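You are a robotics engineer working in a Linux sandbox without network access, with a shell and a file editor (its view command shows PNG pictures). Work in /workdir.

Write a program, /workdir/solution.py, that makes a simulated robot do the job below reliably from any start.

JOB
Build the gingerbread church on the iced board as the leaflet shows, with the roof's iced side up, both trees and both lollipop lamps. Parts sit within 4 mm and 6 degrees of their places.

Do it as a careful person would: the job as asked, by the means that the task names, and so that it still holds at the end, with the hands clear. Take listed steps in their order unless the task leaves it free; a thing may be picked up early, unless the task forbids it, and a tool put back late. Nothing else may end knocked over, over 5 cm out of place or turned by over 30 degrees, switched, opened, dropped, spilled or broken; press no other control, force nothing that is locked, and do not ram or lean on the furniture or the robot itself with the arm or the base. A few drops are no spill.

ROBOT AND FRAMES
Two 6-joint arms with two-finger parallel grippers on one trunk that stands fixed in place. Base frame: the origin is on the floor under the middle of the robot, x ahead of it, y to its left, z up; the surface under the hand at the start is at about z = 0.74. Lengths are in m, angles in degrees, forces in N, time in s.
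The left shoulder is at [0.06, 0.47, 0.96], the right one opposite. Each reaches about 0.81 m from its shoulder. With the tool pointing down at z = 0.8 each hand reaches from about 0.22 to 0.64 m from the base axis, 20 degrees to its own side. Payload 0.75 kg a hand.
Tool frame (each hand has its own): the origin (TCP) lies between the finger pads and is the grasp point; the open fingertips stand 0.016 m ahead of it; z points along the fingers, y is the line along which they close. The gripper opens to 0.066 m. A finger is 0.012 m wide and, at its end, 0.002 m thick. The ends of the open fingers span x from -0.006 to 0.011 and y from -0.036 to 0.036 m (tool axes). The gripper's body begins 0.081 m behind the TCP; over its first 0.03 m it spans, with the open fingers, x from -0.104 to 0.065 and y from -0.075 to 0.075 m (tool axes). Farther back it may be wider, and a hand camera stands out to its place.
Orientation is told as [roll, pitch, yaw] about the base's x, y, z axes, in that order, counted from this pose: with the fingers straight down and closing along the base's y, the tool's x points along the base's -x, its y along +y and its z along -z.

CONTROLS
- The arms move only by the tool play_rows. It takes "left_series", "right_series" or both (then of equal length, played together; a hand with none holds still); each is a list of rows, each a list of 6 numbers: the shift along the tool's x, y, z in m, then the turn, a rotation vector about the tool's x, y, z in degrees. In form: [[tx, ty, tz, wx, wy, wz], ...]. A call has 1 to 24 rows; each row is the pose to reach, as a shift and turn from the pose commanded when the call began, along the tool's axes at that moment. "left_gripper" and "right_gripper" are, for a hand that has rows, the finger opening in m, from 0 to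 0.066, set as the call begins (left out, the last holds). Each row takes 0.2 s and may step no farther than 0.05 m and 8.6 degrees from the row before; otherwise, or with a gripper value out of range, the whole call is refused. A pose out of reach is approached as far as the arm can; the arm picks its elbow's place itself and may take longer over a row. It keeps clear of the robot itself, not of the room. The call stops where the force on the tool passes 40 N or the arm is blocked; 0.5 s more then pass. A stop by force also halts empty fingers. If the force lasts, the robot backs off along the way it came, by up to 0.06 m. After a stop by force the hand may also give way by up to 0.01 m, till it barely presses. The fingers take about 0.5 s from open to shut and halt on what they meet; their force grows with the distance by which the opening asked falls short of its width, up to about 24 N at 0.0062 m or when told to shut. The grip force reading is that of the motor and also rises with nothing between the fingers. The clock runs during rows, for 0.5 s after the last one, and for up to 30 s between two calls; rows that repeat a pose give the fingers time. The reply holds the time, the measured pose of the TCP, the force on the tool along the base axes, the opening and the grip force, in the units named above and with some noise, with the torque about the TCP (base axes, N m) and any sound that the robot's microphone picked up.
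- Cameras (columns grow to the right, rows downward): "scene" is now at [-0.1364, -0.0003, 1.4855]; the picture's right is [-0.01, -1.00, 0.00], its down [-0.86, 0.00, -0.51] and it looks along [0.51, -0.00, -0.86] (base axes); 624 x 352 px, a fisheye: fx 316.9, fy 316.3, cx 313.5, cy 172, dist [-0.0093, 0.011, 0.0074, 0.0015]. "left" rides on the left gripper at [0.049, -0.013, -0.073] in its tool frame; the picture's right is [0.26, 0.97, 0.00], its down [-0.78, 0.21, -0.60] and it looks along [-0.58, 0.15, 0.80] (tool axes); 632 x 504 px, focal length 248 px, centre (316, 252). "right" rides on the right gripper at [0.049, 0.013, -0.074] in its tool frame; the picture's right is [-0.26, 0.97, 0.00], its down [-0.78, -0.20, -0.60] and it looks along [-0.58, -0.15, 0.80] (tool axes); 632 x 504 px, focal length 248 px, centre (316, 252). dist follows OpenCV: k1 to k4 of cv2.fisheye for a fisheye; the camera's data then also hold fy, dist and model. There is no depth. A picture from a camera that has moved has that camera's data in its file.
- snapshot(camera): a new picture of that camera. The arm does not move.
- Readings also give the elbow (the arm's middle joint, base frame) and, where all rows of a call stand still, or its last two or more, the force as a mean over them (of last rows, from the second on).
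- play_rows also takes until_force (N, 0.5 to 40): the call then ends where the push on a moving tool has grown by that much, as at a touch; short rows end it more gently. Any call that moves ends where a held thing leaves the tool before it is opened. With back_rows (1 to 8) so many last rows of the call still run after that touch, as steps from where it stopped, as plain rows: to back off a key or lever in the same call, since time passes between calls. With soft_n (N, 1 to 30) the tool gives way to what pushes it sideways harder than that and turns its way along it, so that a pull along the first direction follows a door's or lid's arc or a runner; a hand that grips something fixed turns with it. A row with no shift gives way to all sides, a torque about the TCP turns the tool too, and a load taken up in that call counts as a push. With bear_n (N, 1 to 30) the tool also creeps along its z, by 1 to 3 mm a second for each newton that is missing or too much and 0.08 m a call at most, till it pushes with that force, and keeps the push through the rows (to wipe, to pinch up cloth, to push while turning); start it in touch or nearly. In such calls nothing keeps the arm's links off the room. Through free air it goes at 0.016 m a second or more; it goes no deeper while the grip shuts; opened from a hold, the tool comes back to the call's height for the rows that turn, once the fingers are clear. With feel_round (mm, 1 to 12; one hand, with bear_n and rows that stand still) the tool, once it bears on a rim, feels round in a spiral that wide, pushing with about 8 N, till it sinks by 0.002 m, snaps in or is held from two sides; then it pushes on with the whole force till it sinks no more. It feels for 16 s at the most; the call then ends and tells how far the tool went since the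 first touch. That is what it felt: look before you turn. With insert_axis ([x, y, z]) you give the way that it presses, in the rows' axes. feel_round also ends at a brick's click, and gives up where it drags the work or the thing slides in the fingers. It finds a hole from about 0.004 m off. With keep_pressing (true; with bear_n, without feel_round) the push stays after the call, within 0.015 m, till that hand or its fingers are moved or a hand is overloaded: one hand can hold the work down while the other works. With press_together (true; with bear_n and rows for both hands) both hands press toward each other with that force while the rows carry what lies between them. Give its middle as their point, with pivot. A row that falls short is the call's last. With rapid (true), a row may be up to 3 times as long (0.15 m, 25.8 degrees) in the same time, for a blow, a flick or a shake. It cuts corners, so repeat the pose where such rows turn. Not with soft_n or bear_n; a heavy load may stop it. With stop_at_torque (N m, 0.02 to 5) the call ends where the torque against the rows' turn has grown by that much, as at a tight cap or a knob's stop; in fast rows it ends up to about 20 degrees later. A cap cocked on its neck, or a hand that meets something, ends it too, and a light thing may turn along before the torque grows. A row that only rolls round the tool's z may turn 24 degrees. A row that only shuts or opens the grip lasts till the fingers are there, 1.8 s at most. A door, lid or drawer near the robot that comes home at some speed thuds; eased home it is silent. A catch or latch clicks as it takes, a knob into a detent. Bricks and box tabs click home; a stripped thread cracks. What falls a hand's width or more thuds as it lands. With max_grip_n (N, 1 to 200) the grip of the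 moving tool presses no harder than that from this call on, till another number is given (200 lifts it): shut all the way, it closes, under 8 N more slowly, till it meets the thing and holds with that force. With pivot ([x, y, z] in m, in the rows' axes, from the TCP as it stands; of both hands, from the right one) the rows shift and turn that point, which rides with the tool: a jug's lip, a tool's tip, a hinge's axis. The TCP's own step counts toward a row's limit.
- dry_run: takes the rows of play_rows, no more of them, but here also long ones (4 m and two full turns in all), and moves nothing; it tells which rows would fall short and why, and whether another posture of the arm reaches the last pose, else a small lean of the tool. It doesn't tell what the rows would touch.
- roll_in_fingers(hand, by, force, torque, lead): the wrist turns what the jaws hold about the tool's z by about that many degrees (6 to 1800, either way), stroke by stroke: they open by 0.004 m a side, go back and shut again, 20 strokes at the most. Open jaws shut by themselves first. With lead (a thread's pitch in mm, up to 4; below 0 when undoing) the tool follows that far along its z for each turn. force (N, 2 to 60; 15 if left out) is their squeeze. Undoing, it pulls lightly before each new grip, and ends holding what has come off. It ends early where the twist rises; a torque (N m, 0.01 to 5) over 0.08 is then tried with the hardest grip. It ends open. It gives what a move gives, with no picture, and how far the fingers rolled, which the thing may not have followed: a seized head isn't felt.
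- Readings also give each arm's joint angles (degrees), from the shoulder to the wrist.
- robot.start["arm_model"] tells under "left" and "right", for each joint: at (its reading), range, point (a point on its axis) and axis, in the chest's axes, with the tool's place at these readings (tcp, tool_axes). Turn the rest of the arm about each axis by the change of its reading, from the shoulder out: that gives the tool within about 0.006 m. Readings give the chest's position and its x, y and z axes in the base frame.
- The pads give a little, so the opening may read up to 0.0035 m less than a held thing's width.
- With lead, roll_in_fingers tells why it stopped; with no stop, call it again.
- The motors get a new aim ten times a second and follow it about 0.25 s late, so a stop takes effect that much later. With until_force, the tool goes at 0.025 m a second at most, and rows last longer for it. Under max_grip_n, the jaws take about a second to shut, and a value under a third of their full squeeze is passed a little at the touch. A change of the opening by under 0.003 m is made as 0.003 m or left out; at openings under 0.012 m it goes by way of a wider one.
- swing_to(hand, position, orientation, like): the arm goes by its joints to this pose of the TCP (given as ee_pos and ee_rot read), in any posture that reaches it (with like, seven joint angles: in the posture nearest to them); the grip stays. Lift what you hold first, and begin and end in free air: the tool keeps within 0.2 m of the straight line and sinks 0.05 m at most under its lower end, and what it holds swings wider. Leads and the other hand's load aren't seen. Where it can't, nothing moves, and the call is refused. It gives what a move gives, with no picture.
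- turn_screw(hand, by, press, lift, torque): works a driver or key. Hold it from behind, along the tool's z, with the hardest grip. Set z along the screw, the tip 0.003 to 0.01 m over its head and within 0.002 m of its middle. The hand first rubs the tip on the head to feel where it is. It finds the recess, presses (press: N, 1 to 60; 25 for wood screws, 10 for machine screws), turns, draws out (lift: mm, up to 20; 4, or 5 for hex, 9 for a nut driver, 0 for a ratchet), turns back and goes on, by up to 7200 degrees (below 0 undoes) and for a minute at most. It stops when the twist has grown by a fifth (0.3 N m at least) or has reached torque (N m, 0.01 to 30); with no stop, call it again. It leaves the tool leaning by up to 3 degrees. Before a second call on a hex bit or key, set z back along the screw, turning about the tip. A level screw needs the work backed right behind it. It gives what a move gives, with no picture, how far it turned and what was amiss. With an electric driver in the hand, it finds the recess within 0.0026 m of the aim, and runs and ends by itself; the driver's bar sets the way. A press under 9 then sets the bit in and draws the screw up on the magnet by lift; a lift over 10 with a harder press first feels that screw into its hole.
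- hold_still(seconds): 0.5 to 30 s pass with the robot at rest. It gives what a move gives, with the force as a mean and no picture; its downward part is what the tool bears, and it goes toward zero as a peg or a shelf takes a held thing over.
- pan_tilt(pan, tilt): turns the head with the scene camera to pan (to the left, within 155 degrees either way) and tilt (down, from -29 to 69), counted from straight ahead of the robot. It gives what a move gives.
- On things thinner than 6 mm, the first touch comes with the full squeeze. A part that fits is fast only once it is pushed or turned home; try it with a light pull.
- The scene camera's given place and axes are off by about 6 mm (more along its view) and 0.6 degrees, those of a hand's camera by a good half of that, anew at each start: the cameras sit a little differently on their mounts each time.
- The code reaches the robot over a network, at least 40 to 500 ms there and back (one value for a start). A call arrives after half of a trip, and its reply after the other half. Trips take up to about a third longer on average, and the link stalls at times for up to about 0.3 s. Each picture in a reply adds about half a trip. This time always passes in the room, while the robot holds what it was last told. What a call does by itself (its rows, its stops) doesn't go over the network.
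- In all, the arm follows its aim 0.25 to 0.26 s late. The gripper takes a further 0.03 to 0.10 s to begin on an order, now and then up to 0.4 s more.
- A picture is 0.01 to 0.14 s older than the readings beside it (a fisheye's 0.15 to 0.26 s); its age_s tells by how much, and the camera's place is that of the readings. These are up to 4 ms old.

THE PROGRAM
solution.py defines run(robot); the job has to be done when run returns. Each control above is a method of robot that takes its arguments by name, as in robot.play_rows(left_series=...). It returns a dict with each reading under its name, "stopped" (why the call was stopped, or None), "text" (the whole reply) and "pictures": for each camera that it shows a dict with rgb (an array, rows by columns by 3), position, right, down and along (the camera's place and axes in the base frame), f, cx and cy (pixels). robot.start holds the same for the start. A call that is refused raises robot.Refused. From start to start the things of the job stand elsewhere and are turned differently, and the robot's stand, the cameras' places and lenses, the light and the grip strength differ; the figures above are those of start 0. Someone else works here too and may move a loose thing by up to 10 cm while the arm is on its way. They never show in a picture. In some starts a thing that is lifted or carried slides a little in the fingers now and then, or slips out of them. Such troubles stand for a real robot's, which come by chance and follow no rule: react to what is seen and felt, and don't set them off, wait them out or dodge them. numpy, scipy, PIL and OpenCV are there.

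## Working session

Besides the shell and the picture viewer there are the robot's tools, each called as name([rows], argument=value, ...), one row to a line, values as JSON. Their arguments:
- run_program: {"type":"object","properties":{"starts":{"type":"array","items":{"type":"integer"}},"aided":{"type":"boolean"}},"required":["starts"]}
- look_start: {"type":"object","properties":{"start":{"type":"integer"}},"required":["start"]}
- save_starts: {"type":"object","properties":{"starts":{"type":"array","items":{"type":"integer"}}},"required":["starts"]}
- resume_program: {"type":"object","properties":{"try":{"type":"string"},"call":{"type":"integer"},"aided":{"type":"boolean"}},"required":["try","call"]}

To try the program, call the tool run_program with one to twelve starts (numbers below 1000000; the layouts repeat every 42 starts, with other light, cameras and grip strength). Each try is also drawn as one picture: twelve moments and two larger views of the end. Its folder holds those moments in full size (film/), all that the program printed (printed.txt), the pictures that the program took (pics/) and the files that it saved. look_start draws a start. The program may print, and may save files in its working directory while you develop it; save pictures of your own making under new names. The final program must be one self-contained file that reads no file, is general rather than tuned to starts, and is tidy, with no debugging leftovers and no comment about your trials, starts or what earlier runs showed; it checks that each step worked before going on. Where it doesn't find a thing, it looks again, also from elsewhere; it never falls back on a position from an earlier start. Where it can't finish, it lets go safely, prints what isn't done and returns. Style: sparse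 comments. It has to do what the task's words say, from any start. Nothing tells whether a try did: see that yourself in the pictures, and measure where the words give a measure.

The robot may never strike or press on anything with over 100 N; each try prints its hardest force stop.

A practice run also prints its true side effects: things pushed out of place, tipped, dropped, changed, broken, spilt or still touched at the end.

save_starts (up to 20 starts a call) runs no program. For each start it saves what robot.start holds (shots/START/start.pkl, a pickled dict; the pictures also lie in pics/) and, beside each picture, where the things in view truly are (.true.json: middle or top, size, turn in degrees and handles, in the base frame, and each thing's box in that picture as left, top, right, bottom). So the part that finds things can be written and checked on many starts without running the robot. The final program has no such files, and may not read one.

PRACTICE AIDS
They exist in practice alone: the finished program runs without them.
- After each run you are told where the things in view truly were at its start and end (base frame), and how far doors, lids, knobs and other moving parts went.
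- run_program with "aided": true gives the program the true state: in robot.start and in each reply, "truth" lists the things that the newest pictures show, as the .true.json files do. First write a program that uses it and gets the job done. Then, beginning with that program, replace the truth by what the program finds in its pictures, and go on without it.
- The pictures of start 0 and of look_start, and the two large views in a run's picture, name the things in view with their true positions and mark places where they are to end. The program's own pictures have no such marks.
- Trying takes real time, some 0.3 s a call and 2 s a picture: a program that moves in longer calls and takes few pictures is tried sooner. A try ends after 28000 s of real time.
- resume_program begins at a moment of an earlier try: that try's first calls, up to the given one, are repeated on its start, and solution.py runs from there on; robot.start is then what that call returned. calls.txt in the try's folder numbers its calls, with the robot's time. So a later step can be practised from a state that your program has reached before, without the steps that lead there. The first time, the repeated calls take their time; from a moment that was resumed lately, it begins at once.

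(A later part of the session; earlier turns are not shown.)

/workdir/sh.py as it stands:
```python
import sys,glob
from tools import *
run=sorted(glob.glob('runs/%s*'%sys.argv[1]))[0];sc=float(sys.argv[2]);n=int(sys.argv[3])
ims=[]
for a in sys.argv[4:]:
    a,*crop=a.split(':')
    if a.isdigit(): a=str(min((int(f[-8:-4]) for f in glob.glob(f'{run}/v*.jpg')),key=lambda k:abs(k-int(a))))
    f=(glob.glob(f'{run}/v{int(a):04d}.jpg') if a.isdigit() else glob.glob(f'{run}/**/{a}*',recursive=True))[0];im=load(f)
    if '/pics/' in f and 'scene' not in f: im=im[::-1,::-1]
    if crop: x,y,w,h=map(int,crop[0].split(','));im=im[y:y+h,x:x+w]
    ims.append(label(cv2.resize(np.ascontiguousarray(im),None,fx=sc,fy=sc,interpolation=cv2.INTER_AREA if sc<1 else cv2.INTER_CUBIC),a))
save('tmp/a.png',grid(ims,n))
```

```bash
cd /workdir; awk '$1>=620 && $1<=690' runs/068_start251/log.txt | cut -c1-4,16-230 | grep -v "sink\|grip\|uncertainty"; cat src/e_world.py
```

```text
 620 look r bo0:64/37 ga5:70/65 ga6:54/13 ropa7:72/186 ropa8:40/242 lotowa10:71/112 lotowa11:71/106 uptowa12:56/50 uptowa13:60/29 ca19:67/188 
 621 look l bo0:68/168 letr1:72/200 nawa4:45/19 ga5:70/43 ga6:70/15 ropa7:53/317 ropa8:65/337 caca9:70/58 lotowa10:57/13 lotowa11:82/11 uptowa12:59/21 uptowa13:76/14 lotrha14:68/62 ca19:70/213 lo21:56/14 
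 621 placed 10 cap [  0.6  -0.2   0.1 mm   0.0  -0.4  -0.5 deg] true-est -
 625 checkpoint 625
 625 ===== 11 candy cane
 625 plan l [-7.  0.  8.] dir [ 0.87 -0.   -0.5 ] release [ -4.0  -0.0   0.0 mm 180.0  -0.3   0.0 deg] cost 5.0 (15.7s)
 627 look l letr1:69/555 caca9:73/157 lo21:70/131 lo22:75/84 
 629 line l off [  0.8   0.6   0.7 mm  -0.1  -0.2   0.2 deg] f [ 0.6 -0.9  2.8]  
 630 line l off [  1.2   0.3   0.3 mm   0.0  -0.2   0.3 deg] f [1.3 0.6 1.8]  
 631 take candy cane [  0.9  -0.0   1.0 mm  -0.0   0.2  -0.0 deg] (9.8s)
 632 line l off [  1.6  -0.9   0.6 mm  -0.3  -0.4   0.0 deg] f [ 2.4 -1.1 -3. ]  
 632 plan l [-7.  0.  6.] dir [ 0.86 -0.   -0.5 ] release [ -4.0   0.0   0.0 mm 180.0  -0.0   0.0 deg] cost 3.2 
 635 look l bo0:74/88 ritr2:81/55 ga6:80/28 ropa7:67/214 ropa8:60/132 caca9:72/84 uptowa13:58/40 lotrha14:79/30 ca19:70/51 
 638 look r bo0:57/23 nawa3:43/53 nawa4:65/10 ga5:59/81 ga6:54/75 ropa7:73/341 ropa8:57/106 caca9:51/96 lotowa10:60/77 lotowa11:64/53 uptowa12:49/56 uptowa13:42/12 ca19:51/94 
 638 measure_held candy cane in hand [ -6.8   0.0   6.0 mm   0.6 119.1   0.7 deg] true-est - (10.1s)
 639 line l off [  0.2   0.6   0.2 mm   0.1  -0.0   0.1 deg] f [ 0.3 -0.4  1.9] part [  0.2   0.4   7.1 mm   0.1   0.1   0.2 deg]
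 640 look r bo0:55/23 nawa3:43/52 ga5:63/80 ga6:54/76 ropa7:72/339 ropa8:59/104 caca9:58/97 lotowa10:65/73 lotowa11:57/59 uptowa12:51/55 ca19:56/87 
 641 line l off [ -0.6   0.8  -0.3 mm   0.2   0.1  -0.0 deg] f [0.4 0.  2.2] part [  0.0  -0.5   6.5 mm  -0.1   0.2   0.0 deg]
 642 line l off [  1.2   1.3  -0.2 mm   0.1  -0.2   0.3 deg] f [-0.1 -0.9  2. ] part [ -0.3   1.6   6.7 mm   0.3   0.1   0.3 deg]
 643 line l off [ -0.3   0.9   0.4 mm   0.0   0.0  -0.1 deg] f [ 0.2 -0.5  2.5] part [  0.4  -0.4   7.2 mm   0.0   0.0   0.0 deg]
 646 peck candy cane 4 CAUGHT (18.0s)
 647 look r bo0:51/23 nawa3:43/54 nawa4:66/10 ga5:64/80 ga6:53/69 ropa7:70/332 ropa8:45/48 caca9:58/97 lotowa10:69/67 lotowa11:62/54 uptowa12:51/56 ca19:54/82 
 651 line l off [  0.4   0.1  -0.3 mm  -0.2   0.1   0.1 deg] f [ 5.2 -5.4 -1.2]  
 652 look r bo0:52/23 nawa3:43/55 ga5:65/82 ga6:54/69 ropa7:72/332 ropa8:47/41 caca9:53/87 lotowa10:64/76 lotowa11:65/50 uptowa12:51/55 uptowa13:53/13 ca19:52/114 
 653 look l bo0:63/112 ritr2:80/52 ga6:80/27 ropa7:67/221 ropa8:62/231 caca9:66/148 lotowa10:74/26 uptowa13:57/40 lotrha14:77/22 ca19:68/147 (5.8s)
 653 placed 11 candy cane [ -1.1  -0.5   2.7 mm  -0.1  -0.8   0.0 deg] true-est -
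 658 look l bo0:70/63 ga5:70/24 ga6:78/19 ropa7:62/293 ropa8:50/126 caca9:65/130 lotowa10:72/17 uptowa12:65/12 lotrha14:71/49 lotrha15:68/45 ca19:56/51 
 658 confirm candy cane True true-est - (5.7s)
 661 look l bo0:67/209 ga5:80/12 ga6:56/14 ropa7:65/235 ropa8:53/269 caca9:66/125 lotowa10:78/68 lotowa11:73/17 uptowa12:50/41 uptowa13:56/32 ca19:71/168 
 663 line l off [  0.1  -0.6   2.9 mm  -0.1  -0.2   0.2 deg] f [ 8.5 -9.2  0.2]  
 664 line l off [  0.5  -0.3   0.7 mm  -0.1  -0.1   0.2 deg] f [-0.3 -1.2  2.2]  
 665 take candy cane [ -0.2  -0.0   0.6 mm   0.0  -0.1   0.0 deg] (13.5s)
 666 line l off [  0.2   1.1  -0.7 mm   0.1  -0.1   0.1 deg] f [ 1.  -0.9 -3.1] part [  2.3   0.5  13.2 mm   0.4   0.7   0.1 deg] 
 667 look l bo0:70/155 ga5:79/18 ga6:79/17 ropa7:64/166 ropa8:55/127 caca9:63/62 uptowa13:53/25 ca19:54/44 
 670 look r bo0:68/65 nawa3:71/95 nawa4:63/88 ga6:68/106 ropa7:72/113 ropa8:70/312 caca9:58/84 lotowa10:56/70 lotowa11:63/61 uptowa12:54/10 uptowa13:48/38 ca19:57/68 (4.6s)
 674 look r bo0:69/13 nawa3:43/33 nawa4:65/20 ga5:70/73 ga6:52/66 ropa7:71/344 ropa8:62/127 caca9:54/110 lotowa10:64/65 lotowa11:73/52 uptowa12:48/40 ca19:53/81 
 674 measure_held candy cane in hand [-16.6  -0.0 -14.8 mm -123.7   0.4 -130.0 deg] true-est - (30.6s)
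 675 line l off [  0.3   1.8  -0.6 mm   0.2  -0.1   0.2 deg] f [ 0.8 -1.5  2.3] part [ -0.4   0.9   6.3 mm   0.2   0.2   0.2 deg]
 676 look r bo0:67/11 nawa3:43/33 nawa4:64/20 ga5:68/72 ga6:52/66 ropa7:71/347 ropa8:59/65 caca9:58/118 lotowa10:62/60 lotowa11:71/54 uptowa12:49/40 ca19:53/78 
 677 line l off [  0.2   0.6   0.4 mm   0.1   0.0  -0.1 deg] f [0.6 0.6 1.9] part [  1.1   0.4   7.4 mm  -0.0   0.2  -0.1 deg]
 678 peck candy cane 4 through (8.2s)
 679 look r bo0:61/13 nawa3:43/35 nawa4:62/21 ga5:70/74 ga6:52/65 ropa7:72/306 ropa8:59/56 caca9:65/67 lotowa10:62/60 lotowa11:70/57 uptowa12:48/40 ca19:53/80 
 683 line l off [  0.2   0.4   1.3 mm  -0.1  -0.2  -0.1 deg] f [-1.4  0.2 -3.8]  
 684 look r bo0:65/13 nawa3:44/36 nawa4:63/20 ga5:70/74 ga6:50/63 ropa7:73/286 ropa8:60/58 caca9:58/82 lotowa10:60/67 lotowa11:69/59 uptowa12:49/39 uptowa13:55/12 ca19:53/111 (4.5s)
 685 look l bo0:65/178 ga5:78/19 ga6:76/27 ropa7:63/191 ropa8:58/237 caca9:64/141 lotowa10:85/27 uptowa13:54/33 ca19:68/101 
 685 straighten candy cane [ -0.2  -0.6  -1.5 mm   0.0  -0.4  -0.0 deg] (99.6s)
 688 checkpoint 688
 688 ===== 12 spire
 690 look r ritr2:64/50 sp20:74/121 
 690 confirm spire True true-est - 
 690 plan r [-11.   0.  80.] dir [ 0.97 -0.01 -0.26] release [  0.0   0.0   0.0 mm  -0.0  -0.0 -179.4 deg] cost 3.9 


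# ---------------------------------------------------------------- the estimate of where everything is

def spread(degrees, mm):
    return np.r_[np.ones(3) * degrees * DEG, np.ones(3) * mm * MM]


def level(degrees, mm, tilt=0.05, height=0.1):
    """The spread of a thing that rests on a level top."""
    return spread((tilt, tilt, degrees), (mm, mm, height))


def sight_error(body, eye):
    """The covariance that one picture leaves at best: little across the line of sight, more along it."""
    ray, radius, A = body.middle - eye[:3, 3], body.shape.radius, adjoint(moved(EYE, body.middle))
    depth, along = 0.2 * MM * min(norm(ray) / radius, 6), np.outer(unit(ray), unit(ray))
    tilt = depth / max(radius, 50 * MM)
    return A @ (block_diag(tilt ** 2 * (np.eye(3) - along), depth ** 2 * along) + np.diag(spread(0.08, 0.12) ** 2)) @ A.T


class Body:
    """Something with a pose relative to its parent, and six places in the world's covariance."""

    def __init__(self, world, kind, parent, local, sigma, shape=None):
        self.kind, self.parent, self.local, self.shape = kind, parent, local, shape or SHAPES.get(kind)
        self.slot = slice(6 * len(world.bodies), 6 * len(world.bodies) + 6)
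        self.known, self.fit, self.seen, self.strikes = True, 0.0, 0, 0
        world.bodies.append(self)
        world.P = np.pad(world.P, (0, 6))
        world.loosen(self, sigma)

    @property
    def pose(self):
        return self.parent.pose @ self.local if self.parent else self.local

    @property
    def middle(self):
        return apply(self.pose, self.shape.middle)

    def twists(self):
        return adjoint(self.pose)

    def nudged(self, local, step):
        return local @ expm(step)


class Joints(Body):
    """The tool pose as read, corrected by an offset per joint (kept in `local`)."""

    def __init__(self, world, side):
        super().__init__(world, 'joints', None, np.zeros(6), np.repeat([0.9, 3.5], 3) * DEG)
        self.side, self.q = side, np.zeros(6)

    @property
    def pose(self):
        return forward(self.side, self.q + self.local)

    def twists(self):
        return joint_twists(self.side, self.q + self.local)

    def nudged(self, local, step):
        return local + step


class World:
    """A Kalman filter over all poses, updated by fitting the shapes' edges to pictures."""

    FAIR, GOOD = 0.35, 0.5

    def __init__(self):
        self.bodies, self.hands, self.P = [], [], np.zeros((0, 0))

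    def loosen(self, body, sigma, frame=None):
        """Adds a spread, given in the body's own axes or in those of the pose `frame`."""
        A = np.diag(sigma) if frame is None else adjoint(inv(body.pose) @ frame) * sigma
        self.P[body.slot, body.slot] += A @ A.T

    def save(self):
        return self.P.copy(), [(b.parent, b.local, b.known) for b in self.bodies]

    def load(self, saved):
        self.P = saved[0].copy()
        for b, state in zip(self.bodies, saved[1]):
            b.parent, b.local, b.known = state

    def attach(self, body, parent, T, sigma, frame=None):
        """Forgets what was known of the body and puts it at the pose T."""
        body.parent, body.local, body.known = parent, inv(parent.pose) @ T if parent else T, True
        self.P[body.slot], self.P[:, body.slot] = 0, 0
        self.loosen(body, sigma, frame)

    def detach(self, body):
        """Lets the body stand by itself, keeping what ties its error to that of the others."""
        F = np.eye(len(self.P))
        F[body.slot] = adjoint(inv(body.pose)) @ self.jacobian(body)
        body.parent, body.local, self.P = None, body.pose, F @ self.P @ F.T

    def fade(self, body, keep, sigma):
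        body.local = expm(keep * logm(body.local))
        self.P[body.slot] *= keep
        self.P[:, body.slot] *= keep
        self.loosen(body, sigma * np.sqrt(1 - keep ** 2))

    def jacobian(self, body):
        J = np.zeros((6, len(self.P)))
        while body:
            J[:, body.slot], body = body.twists(), body.parent
        return J

    def covariance(self, body, seen_from):
        """Of the body's pose relative to another body, in its own axes."""
        J = adjoint(inv(body.pose)) @ (self.jacobian(body) - self.jacobian(seen_from))
        return J @ self.P @ J.T

    def placed(self, without=()):
        return [(b.shape, b.pose) for b in self.bodies if b.shape and b.known and b not in without]

    def scenery(self, eye):
        robot = [(s, T) for hand in self.hands for s, T in hand.placed() if s is not PALM_SHAPE or apart(T, eye)[0] > 120]
        return Scenery(self.placed() + robot, eye[:3, 3])

    def outlines(self, picture, camera, bodies, span):
        eye = camera.pose
        scenery = self.scenery(eye)
        found = {b: Outline(b.shape, b.pose, picture, eye, scenery) for b in bodies}
        found = {b: o for b, o in found.items() if len(o.hue) >= 10}
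        for o in found.values() if span else ():
            o.search(picture, span)
        return found

    def doubt(self, body, camera, outline):
        """How far, in pixels, the outline may lie from where it is expected."""
        J = outline.jacobian @ (self.jacobian(body) - self.jacobian(camera))
        return np.percentile(np.sqrt(np.abs(dot(J @ self.P, J))), 90)

    def absorb(self, picture, camera, bodies):
        """Updates by the sure bodies first, then by the others, leaving out those that don't fit."""
        for b in self.bodies:
            b.fit, b.seen = 0.0, 0
        waiting = [b for b in bodies if b.known]
        while found := self.outlines(picture, camera, waiting, 0):
            sure, saved = [b for b, o in found.items() if self.doubt(b, camera, o) < 3.5], self.save()
            group, least = (sure, self.FAIR) if sure else (list(found), self.GOOD - 0.05)
            guess = None if sure else self.coarse_step(picture, camera, group)
            while group:
                self.update(picture, camera, group, guess=guess)
                if all(b.fit > least for b in group):
                    break
                self.load(saved)
                group = [b for b in group if b.fit > least]
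            waiting = [b for b in found if b not in (sure or group or found)]

    def agreement(self):
        """How well the last picture fitted as a whole."""
        return sum(b.fit * b.seen for b in self.bodies) / (sum(b.seen for b in self.bodies) + 10)

    def overlap(self, body, T, others):
        """How deep, in mm, the body at the pose T would be in the others."""
        pairs = [pair for b in others for pair in ((b, body, inv(b.pose) @ T), (body, b, inv(T) @ b.pose))]
        return -min((a.shape.clearance(b.shape.skin, at, 1) for a, b, at in pairs), default=0)

    def refit(self, picture, camera, body, sigma, frame):
        """Looks farther afield for a body that doesn't fit; keeps the result only if it is possible and clearly better."""
        saved, before = self.save(), (body.fit, body.seen)
        others = [b for b in self.bodies if body.parent and body.parent in (b, b.parent) and b is not body and b.shape and b.known]
        limit = 1.6 + max(self.overlap(body, body.pose, others) - 1, 0)
        for scale in (0.4, 1, 2)[:1 + body.seen // 40]:  # A few edges would fit anywhere.
            self.loosen(body, scale * sigma, frame)
            self.update(picture, camera, [body], guess=self.coarse_step(picture, camera, [body]))
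            better = body.fit > max(self.GOOD, before[0] + 0.12) and body.seen > 0.5 * before[1]
            if better and self.overlap(body, body.pose, others) < limit:
                return
            self.load(saved)
        body.fit, body.seen = before

    def find_ends(self, picture, camera, cane):
        """Slides the cane along its axis to where its colours are; an edge fit would take a stripe's border for its end."""
        eye, along = apply(inv(cane.pose), camera.pose[:3, 3]), np.arange(-77, 77.1, 0.5)
        line = apply(cane.pose, unit(eye * [1, 1, 0]) * 5.9 * MM + np.outer(along, [0, 0, MM]))
        pixels, rays = picture.pixels(camera.pose, line), line - camera.pose[:3, 3]
        shown = picture.shows(pixels) & (self.scenery(camera.pose).cast(unit(rays))[0] > norm(rays) - 5 * MM)
        if abs(eye[2]) < 65 * MM and unit(rays[154])[2] < -0.75 and (shown[:48].all() or shown[-48:].all()):
            like = shown * (picture.hue_at(pixels[None], np.full(len(line), RED), 0.7)[0] - 0.35)
            cane.local = cane.local @ shift(z=along[np.convolve(like, np.ones(261), 'valid').argmax() + 130])

    def update(self, picture, camera, bodies, spans=(7, 3), guess=None):
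        """Fits the bodies' edges; `guess` is a first step for the whole state. Returns the outlines used."""
        before = [b.local for b in self.bodies]
        step, P, found = np.zeros(len(self.P)) if guess is None else guess, self.P, {}
        for span in spans:
            self.restore(before, step)
            found = self.outlines(picture, camera, bodies, span)
            if not found:
                break
            G = np.concatenate([self.jacobian(b) - self.jacobian(camera) for b in found])
            prior, start = G @ self.P @ G.T, (G @ step).reshape(-1, 6)
            blocks = [slice(6 * k, 6 * k + 6) for k in range(len(found))]
            widths = []
            for (b, o), k in zip(found.items(), blocks):
                prior[k, k] += sight_error(b, camera.pose)
                widths.append(np.clip(1.5 * np.sqrt(dot(o.jacobian @ prior[k, k], o.jacobian)), 0.9, span / 2))
            twist = start
            for relax in (1, 1, 0.7, 0.5, 0.35, 0.2, 0) if span > 3 else (1, 0.5, 0, 0):
                H, g = np.zeros_like(prior), np.zeros(len(prior))
                for (b, o), k, width, t, t0 in zip(found.items(), blocks, widths, twist, start):
                    sigma = 0.9 + relax * (width - 0.9)
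                    target, o.weight = o.match(o.jacobian @ (t - t0), sigma)
                    weighted = o.jacobian.T * (o.weight * o.trust / sigma ** 2)
                    H[k, k], g[k] = weighted @ o.jacobian, weighted @ (target + o.jacobian @ t0)
                gain = np.linalg.solve(np.eye(len(g)) + H @ prior, np.c_[g, H])
                twist = (prior @ gain[:, 0]).reshape(-1, 6)
            PG = self.P @ G.T
            step, P = PG @ gain[:, 0], self.P - PG @ gain[:, 1:] @ PG.T
        self.restore(before, step)
        self.P = (P + P.T) / 2
        for b in bodies:
            b.fit, b.seen = (found[b].quality(), len(found[b].hue)) if b in found else (0.0, 0)
        return found

    def restore(self, locals_, step):
        for b, local in zip(self.bodies, locals_):
            b.local = b.nudged(local, step[b.slot])

    def coarse_step(self, picture, camera, bodies):
        """Draws states from the spread and homes in on those in which the outlines have their hues inside only."""
        found, rng = self.outlines(picture, camera, bodies, 0), np.random.default_rng(0)
        samples = [(b, o, k) for b, o in found.items() for k in np.nonzero(o.behind != o.hue)[0]]
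        if len(samples) < 10:
            return None
        samples = [samples[k] for k in rng.choice(len(samples), 260, p=share([len(o.hue) ** -0.5 for _, o, _ in samples]))]
        X, normal, hue = (np.array([getattr(o, name)[k] for _, o, k in samples]) for name in ('X', 'normal', 'hue'))
        values, vectors = np.linalg.eigh(self.P)
        root = vectors * np.sqrt(np.maximum(values, 0))
        twists = {b: ((self.jacobian(b) - self.jacobian(camera)) @ root).T for b in found}
        moves = np.concatenate([np.cross(twists[b][:, :3], o.X[k]) + twists[b][:, 3:] for b, o, k in samples], axis=1)
        modes = np.linalg.eigh(moves @ moves.T)[1][:, -min(6 * len(found), 9):].T
        moves, best = (modes @ moves).astype(np.float32), np.zeros((1, len(modes)))
        wide = int(np.clip(max(self.doubt(b, camera, o) for b, o in found.items()) / 5, 2.5, 6))
        for scale, blur, count in ((1.2, wide + 0.5, 700 * wide), (0.4, wide + 0.5, 400 * wide), (0.25, 2.5, 800),
                                   (0.15, 1.5, 600), (0.08, 1.5, 400), (0.05, 1, 300)):
            z = np.r_[best, best[rng.integers(len(best), size=count)] + scale * rng.standard_normal((count, len(modes)))]
            pixels, out = picture.pixels(camera.pose, X + (z @ moves).reshape(len(z), -1, 3)), (1 + 0.6 * blur) * normal
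            score = picture.hue_at(pixels - out, hue, blur) - picture.hue_at(pixels + out, hue, blur)
            best = z[np.argsort(0.002 * dot(z, z) - score.mean(1))[:12]]
        return root @ (best[0] @ modes)
```

resume_program(try="068_start238", call=44)

```text
start 238: the program ran to its end; ended at 107 s after 0 calls; force stops 0; side effects: none; picture: runs/072_start238/film.png
truly, at the start (base frame, m): iced cake board middle [0.489, 0.032, 0.751], turned -88.0 degrees; gingerbread gable middle [0.51, 0.43, 0.804], turned 0.0 degrees; nave wall middle [0.51, 0.296, 0.781], turned 0.0 degrees; roof panel middle [0.34, 0.43, 0.785], turned 0.0 degrees; tower wall middle [0.534, -0.166, 0.81], turned 2.0 degrees; tower wall middle [0.54, -0.299, 0.81], turned 2.0 degrees; cookie tree half middle [0.419, -0.17, 0.779], turned 2.0 degrees; cookie tree half middle [0.425, -0.304, 0.785], turned 2.0 degrees; lollipop middle [0.298, 0.191, 0.751], turned 145.0 degrees; gingerbread gable middle [0.51, 0.364, 0.804], turned 0.0 degrees; nave wall middle [0.51, 0.23, 0.781], turned 0.0 degrees; roof panel middle [0.34, 0.364, 0.785], turned 0.0 degrees; tower wall middle [0.537, -0.232, 0.81], turned 2.0 degrees; tower wall middle [0.543, -0.365, 0.81], turned 2.0 degrees; cookie tree half middle [0.422, -0.236, 0.779], turned 2.0 degrees; cookie tree half middle [0.428, -0.37, 0.785], turned 2.0 degrees
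truly, at the end (base frame, m): iced cake board middle [0.489, 0.032, 0.751], turned -88.0 degrees; gingerbread gable middle [0.51, 0.43, 0.804], turned 0.0 degrees; nave wall middle [0.51, 0.296, 0.781], turned 0.0 degrees; roof panel middle [0.34, 0.43, 0.785], turned 0.0 degrees; tower wall middle [0.534, -0.166, 0.81], turned 2.0 degrees; tower wall middle [0.54, -0.299, 0.81], turned 2.0 degrees; cookie tree half middle [0.419, -0.17, 0.779], turned 2.0 degrees; cookie tree half middle [0.425, -0.304, 0.785], turned 2.0 degrees; lollipop middle [0.298, 0.191, 0.751], turned 145.0 degrees; gingerbread gable middle [0.51, 0.364, 0.804], turned 0.0 degrees; nave wall middle [0.51, 0.23, 0.781], turned 0.0 degrees; roof panel middle [0.34, 0.364, 0.785], turned 0.0 degrees; tower wall middle [0.537, -0.232, 0.81], turned 2.0 degrees; tower wall middle [0.543, -0.365, 0.81], turned 2.0 degrees; cookie tree half middle [0.422, -0.236, 0.779], turned 2.0 degrees; cookie tree half middle [0.428, -0.37, 0.785], turned 2.0 degrees
0.0203 0.1
```

```bash
cd /workdir; awk '$1>=1060' runs/068_start251/log.txt | cut -c1-4,16-250 | grep -v "sink\|grip\|truth\|final" | tail -32; cat src/h_sight.py; cat tmp/cane.py
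```

```text
   l-0.27  0.15 -3.83 -0.5  -1.91] [ -1.3  -1.7   5.1 mm   0.1   0.1   0.1 deg] 
   r -0.05  0.34  0.9   1.92 -2.1 ] [ -0.4   2.7  -4.8 mm  -0.2   0.3   0.2 deg]
   b502.2  75.1 751.3] 
   c58.  -141.   757.5] 
   s 394.1 -422.9  751.7] 
   le [383.  241.2 757. ] 
   le [436.4 253.  750.7] (207.7s)
1060 line l off [ -0.7   0.2   0.6 mm  -0.2  -0.0  -0.3 deg] f [-3.   2.3  2.6] part [  0.1  -1.0  12.5 mm   0.1  -0.2  -0.3 deg]
1061 line l off [  1.6   0.0   0.3 mm  -0.2  -0.2  -0.2 deg] f [-1.6  0.8  2. ] part [  0.3   2.0  12.3 mm   0.3  -0.2  -0.1 deg]
1062 line l off [ -0.5   0.8   0.7 mm   0.2   0.2  -0.1 deg] f [-2.4  1.5  2.6] part [ -1.0  -1.4  12.6 mm  -0.2   0.2  -0.0 deg]
1063 line l off [  0.5   0.2   1.3 mm  -0.0   0.0  -0.1 deg] f [-2.4  0.2  1.7] part [  0.2   0.3  13.3 mm   0.0  -0.0  -0.0 deg]
1070 peck lollipop 9 through (22.8s)
1071 look r bo0:58/112 letr1:62/21 nawa4:53/24 ga5:64/71 lotrha14:50/92 uptrha16:56/64 lo21:83/57 lo22:63/82 
1073 look r bo0:60/112 letr1:63/23 nawa4:54/24 ga5:67/71 lotrha14:49/92 uptrha16:57/61 lo21:83/59 lo22:64/82 
1075 look r bo0:60/110 letr1:65/25 nawa4:54/24 ga5:67/71 lotrha14:50/89 uptrha16:58/63 lo21:83/59 lo22:64/84 
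1079 line l off [ -0.8  -0.3  -0.3 mm  -0.1  -0.0   0.1 deg] f [-1.6 -0.8 -4. ]  
1080 look r bo0:59/108 letr1:71/52 nawa4:52/23 ga5:68/67 lotrha14:51/89 uptrha16:57/62 lo21:83/57 lo22:66/100 
1081 look l bo0:68/128 nawa4:49/79 ga5:75/47 ropa8:46/29 lotowa10:57/53 lotowa11:64/118 uptowa12:52/61 uptowa13:55/132 lotrha14:51/62 uptrha16:56/51 uptrha17:78/14 lo21:66/87 lo22:60/106 
1081 placed 19 lollipop [  0.1   0.3  -0.3 mm   0.2  -0.3   1.6 deg] true-est [ 0.   3.1 -1.1] tilt 0 yaw 46.0
1085 uncertainty 5.03 
1087 look l bo0:70/110 letr1:71/150 nawa4:55/110 ga5:71/67 ga6:77/28 ropa8:75/205 lotowa10:61/45 lotowa11:75/20 uptowa12:66/22 uptowa13:69/47 lotrha14:70/35 uptrha16:75/133 uptrha17:83/26 lo21:73/105 lo22:76/104 
1087 uncertainty 0.80 
1087 confirm lollipop True true-est [ 0.4  3.8 -1. ] tilt 0 yaw 46.0 (5.6s)
1087 uncertainty 0.87 
1087 uncertainty 0.96 
1087 uncertainty 0.80 
1087 uncertainty 1.12 
1087 uncertainty 0.97 
1087 inspect done (6.2s)
1091 end [array([ 0.8 , -0.15, -0.03, -3.77, -0.34, -2.12]), array([-1.09, -0.14,  0.49,  1.03,  1.86, -2.3 ])]


# ---------------------------------------------------------------- finding things

RACKS = {
    'left tray': [(kind, shift(x, y)) for kind, x, ys in (('nave wall', 0, (0, 66)), ('gable', 0, (134, 200)),
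                                                          ('roof panel', -170, (134, 200))) for y in ys]
                 + [('candy cane', shift(-170, 66, 13) @ turn('y', 90))],
    'right tray': [(tier + kind, shift(x, -y)) for kind, x in ((' tower wall', 0), (' tree half', -115))
                   for tier, y in zip(('lower', 'lower', 'upper', 'upper'), RACK_PITCH)]
                  + [('cross', shift(-230, -185, 12) @ turn('z', 90))],
}
LOOSE = ('cap', 'spire', 'lollipop', 'lollipop')
RESTS = {'cap': [EYE], 'spire': [EYE, turn('y', 99)], 'lollipop': [turn('y', 83), EYE],
         'candy cane': [turn('y', 90)]}
PLATE_RESTS = [turn('x', 90), turn('x', -90), EYE]
TELLTALE = {'spire': WAFFLE, 'lollipop': YELLOW, 'cross': YELLOW, 'candy cane': RED, 'lower tree half': GREEN,
            'upper tree half': GREEN}


def resting(kind, T):
    """Where a round part comes to rest when it is let go just above the table."""
    shape = SHAPES[kind]
    rest = turn('z', np.arctan2(T[1, 2], T[0, 2]) / DEG) @ min(RESTS[kind], key=lambda rest: abs(rest[2, 2] - T[2, 2]))
    return moved(rest, np.r_[(apply(T, shape.middle) - apply(rest, shape.middle))[:2], TABLE - apply(rest, shape.corners)[:, 2].min()])


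def template(items):
    return (np.concatenate([apply(T, SHAPES[kind].core[:24]) for kind, T in items]),
            np.concatenate([SHAPES[kind].core_hue[:24] for kind, _ in items]))


def board_template():
    icing = np.stack(np.meshgrid(np.linspace(-124, 124, 13), np.linspace(-92, 92, 10), [0]), -1).reshape(-1, 3) * MM
    beads = SHAPES['board'].balls[1::2, :3]
    icing = icing[norm(icing[:, None] - beads).min(1) > 13 * MM]
    return np.r_[icing, beads], np.r_[np.full(len(icing), BLUE), np.full(len(beads), WHITE)]


class Sight(Routes):
    """Takes pictures, picks viewpoints and searches for things."""

    def __init__(self, robot):
        super().__init__(robot)
        world = self.world
        self.neck = Body(world, 'neck', None, EYE, spread(0, 0))
        self.head = Body(world, 'camera', self.neck, EYE, spread(0.6, (5, 5, 9)))
        self.board, *self.trays = (Body(world, kind, None, EYE, spread(0, 0)) for kind in ('board', *RACKS))
        self.parts = [Body(world, kind, tray, T, spread((0.5, 0.2, 5 if kind == 'cross' else 0.4), (0.7, 0.3, 0.3)))
                      for tray in self.trays for kind, T in RACKS[tray.kind]]
        self.parts += [Body(world, kind, None, EYE, spread(0, 0)) for kind in LOOSE]
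        self.things = [self.board, *self.trays, *self.parts]
        for b in self.things:
            b.known = False
        self.gains, self.roughly_known = {}, set()
        self.lens = {side: Picture(robot.start['pictures'][side], np.ones(3)) for side in SIDES}

    def picture(self, name, camera):
        data = self.robot.snapshot(camera=name)['pictures'][name]
        if name == 'scene':
            self.neck.local = read_camera(data)
        else:
            hand = self.hands[SIDES.index(name)]
            hand.read(read_camera(data) @ inv(hand.mount))
        if name not in self.gains:
            self.gains[name] = Picture(data, np.ones(3)).balance(camera.pose)
        return Picture(data, self.gains[name])

    def look(self, hand, suspects=()):
        """Takes a picture and fits what is near; the suspects may have slid or been pushed."""
        picture, eye = self.picture(hand.side, hand.camera), hand.camera.pose[:3, 3]
        near = [b for b in self.things if norm(b.middle - eye) < 380 * MM and not {b, b.parent} & self.roughly_known]
        saved = self.world.save()
        self.world.absorb(picture, hand.camera, [b for b in self.things if b in suspects or b in near])
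        if not self.surveyed and self.world.agreement() < World.GOOD - 0.05:
            self.world.load(saved)
            return None
        for body in suspects:
            if body.seen > 25 and body.fit < World.GOOD:
                if body.parent in [h.tool for h in self.hands]:
                    self.world.refit(picture, hand.camera, body, spread((1.5, 7, 1.5), (4, 0.5, 4)), body.parent.pose)
                else:
                    sigma = spread(3, 4) if body in self.parts else level(3, 8)
                    self.world.refit(picture, hand.camera, body, sigma, moved(EYE, body.middle))
            if body.kind == 'candy cane' and body.parent is self.board and body.fit > World.GOOD:
                self.world.find_ends(picture, hand.camera, body)
        for body in self.things:
            if body.seen > 40:
                body.strikes = 0 if body.fit > World.GOOD else body.strikes + (body.fit < World.FAIR)
        return picture

    def find_big(self, picture, body):
        """Searches the head camera's picture for the board or a tray with what stands in its racks."""
        standing = [(b.kind, b.local) for b in self.parts if b.parent is body]
        if body is self.board:
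            points = [np.concatenate(column) for column in zip(board_template(), *[template([item]) for item in standing])]
            T, spans = shift(450, 50, 750), (250, 400, 180)
        else:
            points, T, spans = template(standing), shift(500, 300 if body is self.trays[0] else -100, 748), (220, 330, 36)
        for steps, blur in (((12, 12, 9), 3), ((4, 4, 3), 1.5), ((1.5, 1.5, 1), 1)):
            score, T = picture.sweep(self.head.pose, *points, T, spans, steps, blur)
            spans = 1.5 * np.array(steps)
        if body is self.board:
            score, T = max((picture.sweep(self.head.pose, *points, T @ turn('z', a), (8, 8, 3), (2, 2, 1), 1) for a in (0, 180)),
                           key=lambda found: found[0])
        if score < 0.25:
            return False
        self.world.attach(body, None, T, level(2.5, 14))
        self.roughly_known.add(body)  # A glimpse of its corner would be matched wrongly.
        for b in self.parts:
            b.known |= b.parent is body
        return True

    def at_rest(self, body, picture, eye, rays):
        """Scored poses in which the body, lying or standing on the table, would make the patch of colour along the rays."""
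        shape = body.shape
        for rest in RESTS.get(body.kind, PLATE_RESTS):
            anchor = apply(rest, shape.core[shape.core_hue == TELLTALE.get(body.kind, BROWN)].mean(0))
            height = TABLE + 5 * MM + anchor[2] - apply(rest, shape.corners)[:, 2].min()
            spot = eye[:3, 3] + rays.mean(0) * (height - eye[2, 3]) / rays[:, 2].mean()
            points, step = apply(rest, shape.core) - anchor, 1 + shape.radius / MM / 20
            score, T = picture.sweep(eye, points, shape.core_hue, moved(EYE, spot), (4 * step, 4 * step, 180), (step, step, 4), 1)
            yield score, T @ moved(rest, -anchor)

    def leaning(self, body, picture, eye, rays):
        """The same for a body that may lean any way: a random search over its turn, its line of sight and its foot's height."""
        shape, patch = body.shape, picture.pixels(eye, eye[:3, 3] + rays[:50]).astype(np.float32)
        core, size = shape.core - shape.middle, shape.radius * -rays[:, 2].mean() / (eye[2, 3] - TABLE)
        turns, aims = self.rng.standard_normal((1, 3000, 4)), np.r_[rays.mean(0), 0] + np.zeros((1, 3000, 4))
        for scale in (1, 0.6, 0.4, 0.25, 0.15, 0.1):
            noise = scale * self.rng.standard_normal((2, *turns.shape)) * np.minimum(np.arange(turns.shape[1]), 1)[:, None]
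            turns, aims = unit(turns + 0.2 * noise[0]), aims + noise[1] * [*[size / 5] * 3, 6 * MM]
            R, aims[..., 3] = Rotation.from_quat(turns.reshape(-1, 4)).as_matrix(), np.clip(aims[..., 3], 0, 12 * MM)
            X, (*ray, foot) = core @ R.transpose(0, 2, 1), aims.reshape(-1, 4).T
            middles = eye[:3, 3] + (ray * (TABLE + foot - X[..., 2].min(1) - eye[2, 3]) / ray[2]).T
            pixels = picture.pixels(eye, X + middles[:, None]).astype(np.float32)
            gaps = np.min([norm(pixels[:, k, None] - patch) for k in range(len(core))], axis=0) / (picture.f * size / 6)
            scores = picture.hue_at(pixels, shape.core_hue, 1).mean(1) * np.mean(1 / (1 + gaps ** 4), 1)
            scores += 0.08 * R[:, :, 2] @ body.pose[:3, 2]
            best = np.argsort(-scores)[:16] if scale == 1 else 90 * np.arange(16) + scores.reshape(16, 90).argmax(1)
            turns, aims = (np.repeat(a.reshape(-1, 1, 4)[best], 90, 1) for a in (turns, aims))
        return [(scores[k], pose(R[k], middles[k] - R[k] @ shape.middle)) for k in best]

    def hunt(self, body, picture, camera, ways):
        """Tries poses at each unexplained patch of the body's colour, and takes the best if it is wholly in view."""
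        world, shape, eye = self.world, body.shape, camera.pose
        hue, known, body.known = TELLTALE.get(body.kind, BROWN), body.known, False
        count, labels, stats, _ = cv2.connectedComponentsWithStats((picture.hue_map(hue, 1) > 0.6).astype(np.uint8))
        scenery, guesses = world.scenery(eye), []
        for k in 1 + np.argsort(-stats[1:, 4])[:30]:
            if stats[k, 4] < 12:
                break
            rays = picture.rays(eye, self.rng.permutation(np.argwhere(labels == k)[:, ::-1])[:300])
            rays = rays[np.isin(scenery.hue[scenery.cast(rays)[1]], (ANY, WOOD, BLUE, WHITE))]
            if len(rays) < max(10, min(stats[k, 4], 300) / 4) or rays[:, 2].mean() > -0.2:
                continue
            spot = eye[:3, 3] + rays.mean(0) * (TABLE + 25 * MM - eye[2, 3]) / rays[:, 2].mean()
            if 0.15 < spot[0] < 0.75 and abs(spot[1]) < 0.85 and norm(spot - eye[:3, 3]) < 0.45:
                guesses += ways(body, picture, eye, rays)
        saved, best = world.save(), (0, None, 0, False)
        others = [b for b in self.parts if b.known]
        for score, T in sorted(guesses, key=lambda guess: -guess[0])[:4 if ways == self.at_rest else 8]:
            if score < 0.45:
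                break
            for sigma in (spread((4, 4, 12), 4), spread((2, 2, 5), 2.5)):
                world.attach(body, camera, T, sigma, moved(EYE, apply(T, shape.middle)))
                world.update(picture, camera, [body], guess=world.coarse_step(picture, camera, [body]))
                T = body.pose
            evidence, core = (body.fit - 0.5) * body.seen, apply(T, shape.core)
            if body.fit > 0.58 and evidence > max(best[0], 8):
                if all(np.mean(b.shape.distance(apply(inv(b.pose), core)) < MM) < 0.1 for b in others):
                    best = evidence, world.save(), body.fit, picture.shows(picture.pixels(eye, core)).all()
            world.load(saved)
        if best[3]:
            body.fit, body.strikes = best[2], 0
            world.load(best[1])
            world.detach(body)
            world.loosen(body, spread(3, 3), moved(EYE, body.middle))
        body.known |= known

    def viewpoints(self, hand, focus, distances, count, extra=(), elevations=(8, 70), room=15):
        """Free postures whose camera has the focus before or between the open fingers."""
        azimuth, elevation, roll, aim, distance = self.rng.uniform(*zip((0, 360), elevations, (0, 360), (4, 32), distances), (3000, 5)).T
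        sight = Rotation.from_euler('ZYZ', np.c_[azimuth, 90 + elevation, roll], degrees=True)
        poses = np.tile(EYE, (len(aim), 1, 1))
        poses[:, :3, :3] = (sight * Rotation.from_rotvec(np.outer(aim, [0, DEG, 0]))).as_matrix()
        poses[:, :3, 3] = focus - sight.apply(np.outer(distance, [0, 0, MM])) - poses[:, :3, :3] @ hand.camera.local[:3, 3]
        qs, margins = hand.solve(poses)
        obstacles = self.obstacles(arms=[self.other(hand)], extra=extra)
        free = (q for q in qs[margins > 5][:400] if obstacles.clearance(hand.skin(q, Hand.WIDE), reach=room + 1) > room)
        return list(itertools.islice(free, count))

    def best_views(self, hand, bodies, error, candidates):
        """Sorts postures by the variance that a picture of the bodies would leave in `error` (rows over the state)."""
        world, present, ranked = self.world, hand.joints.q, []
        G = np.concatenate([world.jacobian(b) for b in bodies])
        prior, cross = G @ world.P @ G.T, error @ world.P @ G.T
        for q in candidates:
            hand.joints.q = q - hand.joints.local
            found = world.outlines(self.lens[hand.side], hand.camera, bodies, 0)
            wobble = np.tile(adjoint(hand.camera.pose) * spread(0.15, 0.6), (len(bodies), 1))
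            H = np.zeros_like(prior)
            for b, o in found.items():
                k = slice(6 * bodies.index(b), 6 * bodies.index(b) + 6)
                H[k, k] = (o.jacobian.T * o.trust * np.where(o.faint, 0.1, 0.7)) @ o.jacobian
            noise = wobble @ wobble.T + block_diag(*[sight_error(b, hand.camera.pose) for b in bodies])
            gain = np.linalg.solve(np.eye(len(H)) + H @ (prior + noise), H)
            left = np.trace(error @ world.P @ error.T - cross @ gain @ cross.T)
            ranked.append(np.sqrt(max(left, 0)) * (1 + 0.05 * norm(hand.joints.q - present)))
        hand.joints.q = present
        return [candidates[k] for k in np.argsort(ranked)]

    def watch(self, hand, focus, bodies, error, distances=(140, 270), suspects=(), **limits):
        """Takes a picture from the most telling viewpoint that the arm can get to."""
        self.roughly_known -= set(bodies)
        for span in (distances, (distances[1], distances[1] + 90)):
            for q in self.best_views(hand, bodies, error, self.viewpoints(hand, focus, span, 24, **limits))[:4]:
                if self.travel(hand, q, Hand.WIDE):
                    return self.look(hand, suspects)
        return None

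    def error_rows(self, body, others, frame, levers):
        """Rows over the state: the body's error against the others, in mm, at a frame with these levers for turns."""
        J = self.world.jacobian(body) - np.mean([self.world.jacobian(b) for b in others], axis=0)
        return np.r_[levers, np.ones(3) / MM][:, None] * (adjoint(inv(frame)) @ J)

    def uncertainty(self, error):
        return np.sqrt(np.trace(error @ self.world.P @ error.T))
import sys,re,subprocess
from rp import *
te=subprocess.run('python3 te.py 064 066',shell=True,capture_output=True,text=True).stdout.split('\n')
runs=[(a.split()[0],float(re.search(r'stick \[array\(\[ *(-?[\d.]+)',b).group(1))) for a,b in zip(te[::2],te[1::2]) if 'stick [array' in b]
sig=float(sys.argv[1]); tot=[]
for run,true in runs:
    L=open(f'runs/{run}/log.txt').read().split('\n')
    i=max(k for k,l in enumerate(L) if ' placed 11 ' in l)
    looks=[int(l[:4]) for l in L[i-2:i] if ' look ' in l]
    cp=int(next(l for l in L[i:] if 'checkpoint' in l)[:4])
    out=[]
    for d in (-4,-2,0,2,4):
        B=builder(run,cp);g=B.goals[11];p=g.part
        T=moved(p.local,[(g.at[0,3]+(true+d)*MM)-p.local[0,3],0,0])
        B.world.attach(p,B.board,B.board.pose@T,spread(0.5,(0.6,0.6,sig)))
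        for n in looks:
            h=shot(B,n)
            for hh in B.hands: hh.opening=21 if hh.opening<60 else hh.opening
            B.look(h,[p])
        s=np.sqrt(B.world.covariance(p,B.board)[5,5])/MM
        out.append(((p.local[0,3]-g.at[0,3])/MM-true,s))
    tot+=[o[0] for o in out]
    print(run,true,' '.join('%5.1f(%.1f)'%o for o in out),flush=True)
print('rms',np.sqrt(np.mean(np.square(tot))),'>2:',np.mean(np.abs(tot)>2))
```

```bash
cd /workdir && grep -o "^ *[0-9]* .*look . .*caca9:[0-9/]*" runs/068_start251/log.txt | awk '$1>=650{printf "%s%s:%s  ", $1,$5,$NF}'; echo; python3 te.py 068_start251; python3 sh.py 068_start251 0.62 3 653 658 661 674 684 685
```

```text
652r:caca9:53/87  653l:caca9:66/148  658l:caca9:65/130  661l:caca9:66/125  667l:caca9:63/62  670r:caca9:58/84  674r:caca9:54/110  676r:caca9:58/118  679r:caca9:65/67  684r:caca9:58/82  685l:caca9:64/141  703l:caca9:61/80  707l:caca9:61/106  711l:caca9:71/33  715l:caca9:36/21  717l:caca9:33/21  723l:caca9:32/23  728l:caca9:21/16  748l:caca9:69/53  752l:caca9:59/118  754l:caca9:63/121  766l:caca9:62/53  768l:caca9:59/51  776l:caca9:61/52  779l:caca9:72/80  781l:caca9:58/51  786l:caca9:64/50  845l:caca9:55/43  848l:caca9:50/29  850l:caca9:48/21  852l:caca9:49/23  864l:caca9:49/31  881l:caca9:53/27  884l:caca9:64/110  886l:caca9:62/111  890l:caca9:62/111  905l:caca9:64/111  910l:caca9:64/113  911r:caca9:62/18  930l:caca9:60/45  932l:caca9:58/43  939l:caca9:59/39  951l:caca9:58/37  956l:caca9:56/40  957r:caca9:59/17  962l:caca9:67/70  998r:caca9:60/77  1000r:caca9:50/16  1003r:caca9:56/73  1005r:caca9:53/75  1015r:caca9:54/75  1018r:caca9:60/108  1021r:caca9:39/14  1024r:caca9:57/146  1026r:caca9:57/146  1028r:caca9:56/146  1033r:caca9:59/145  
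```

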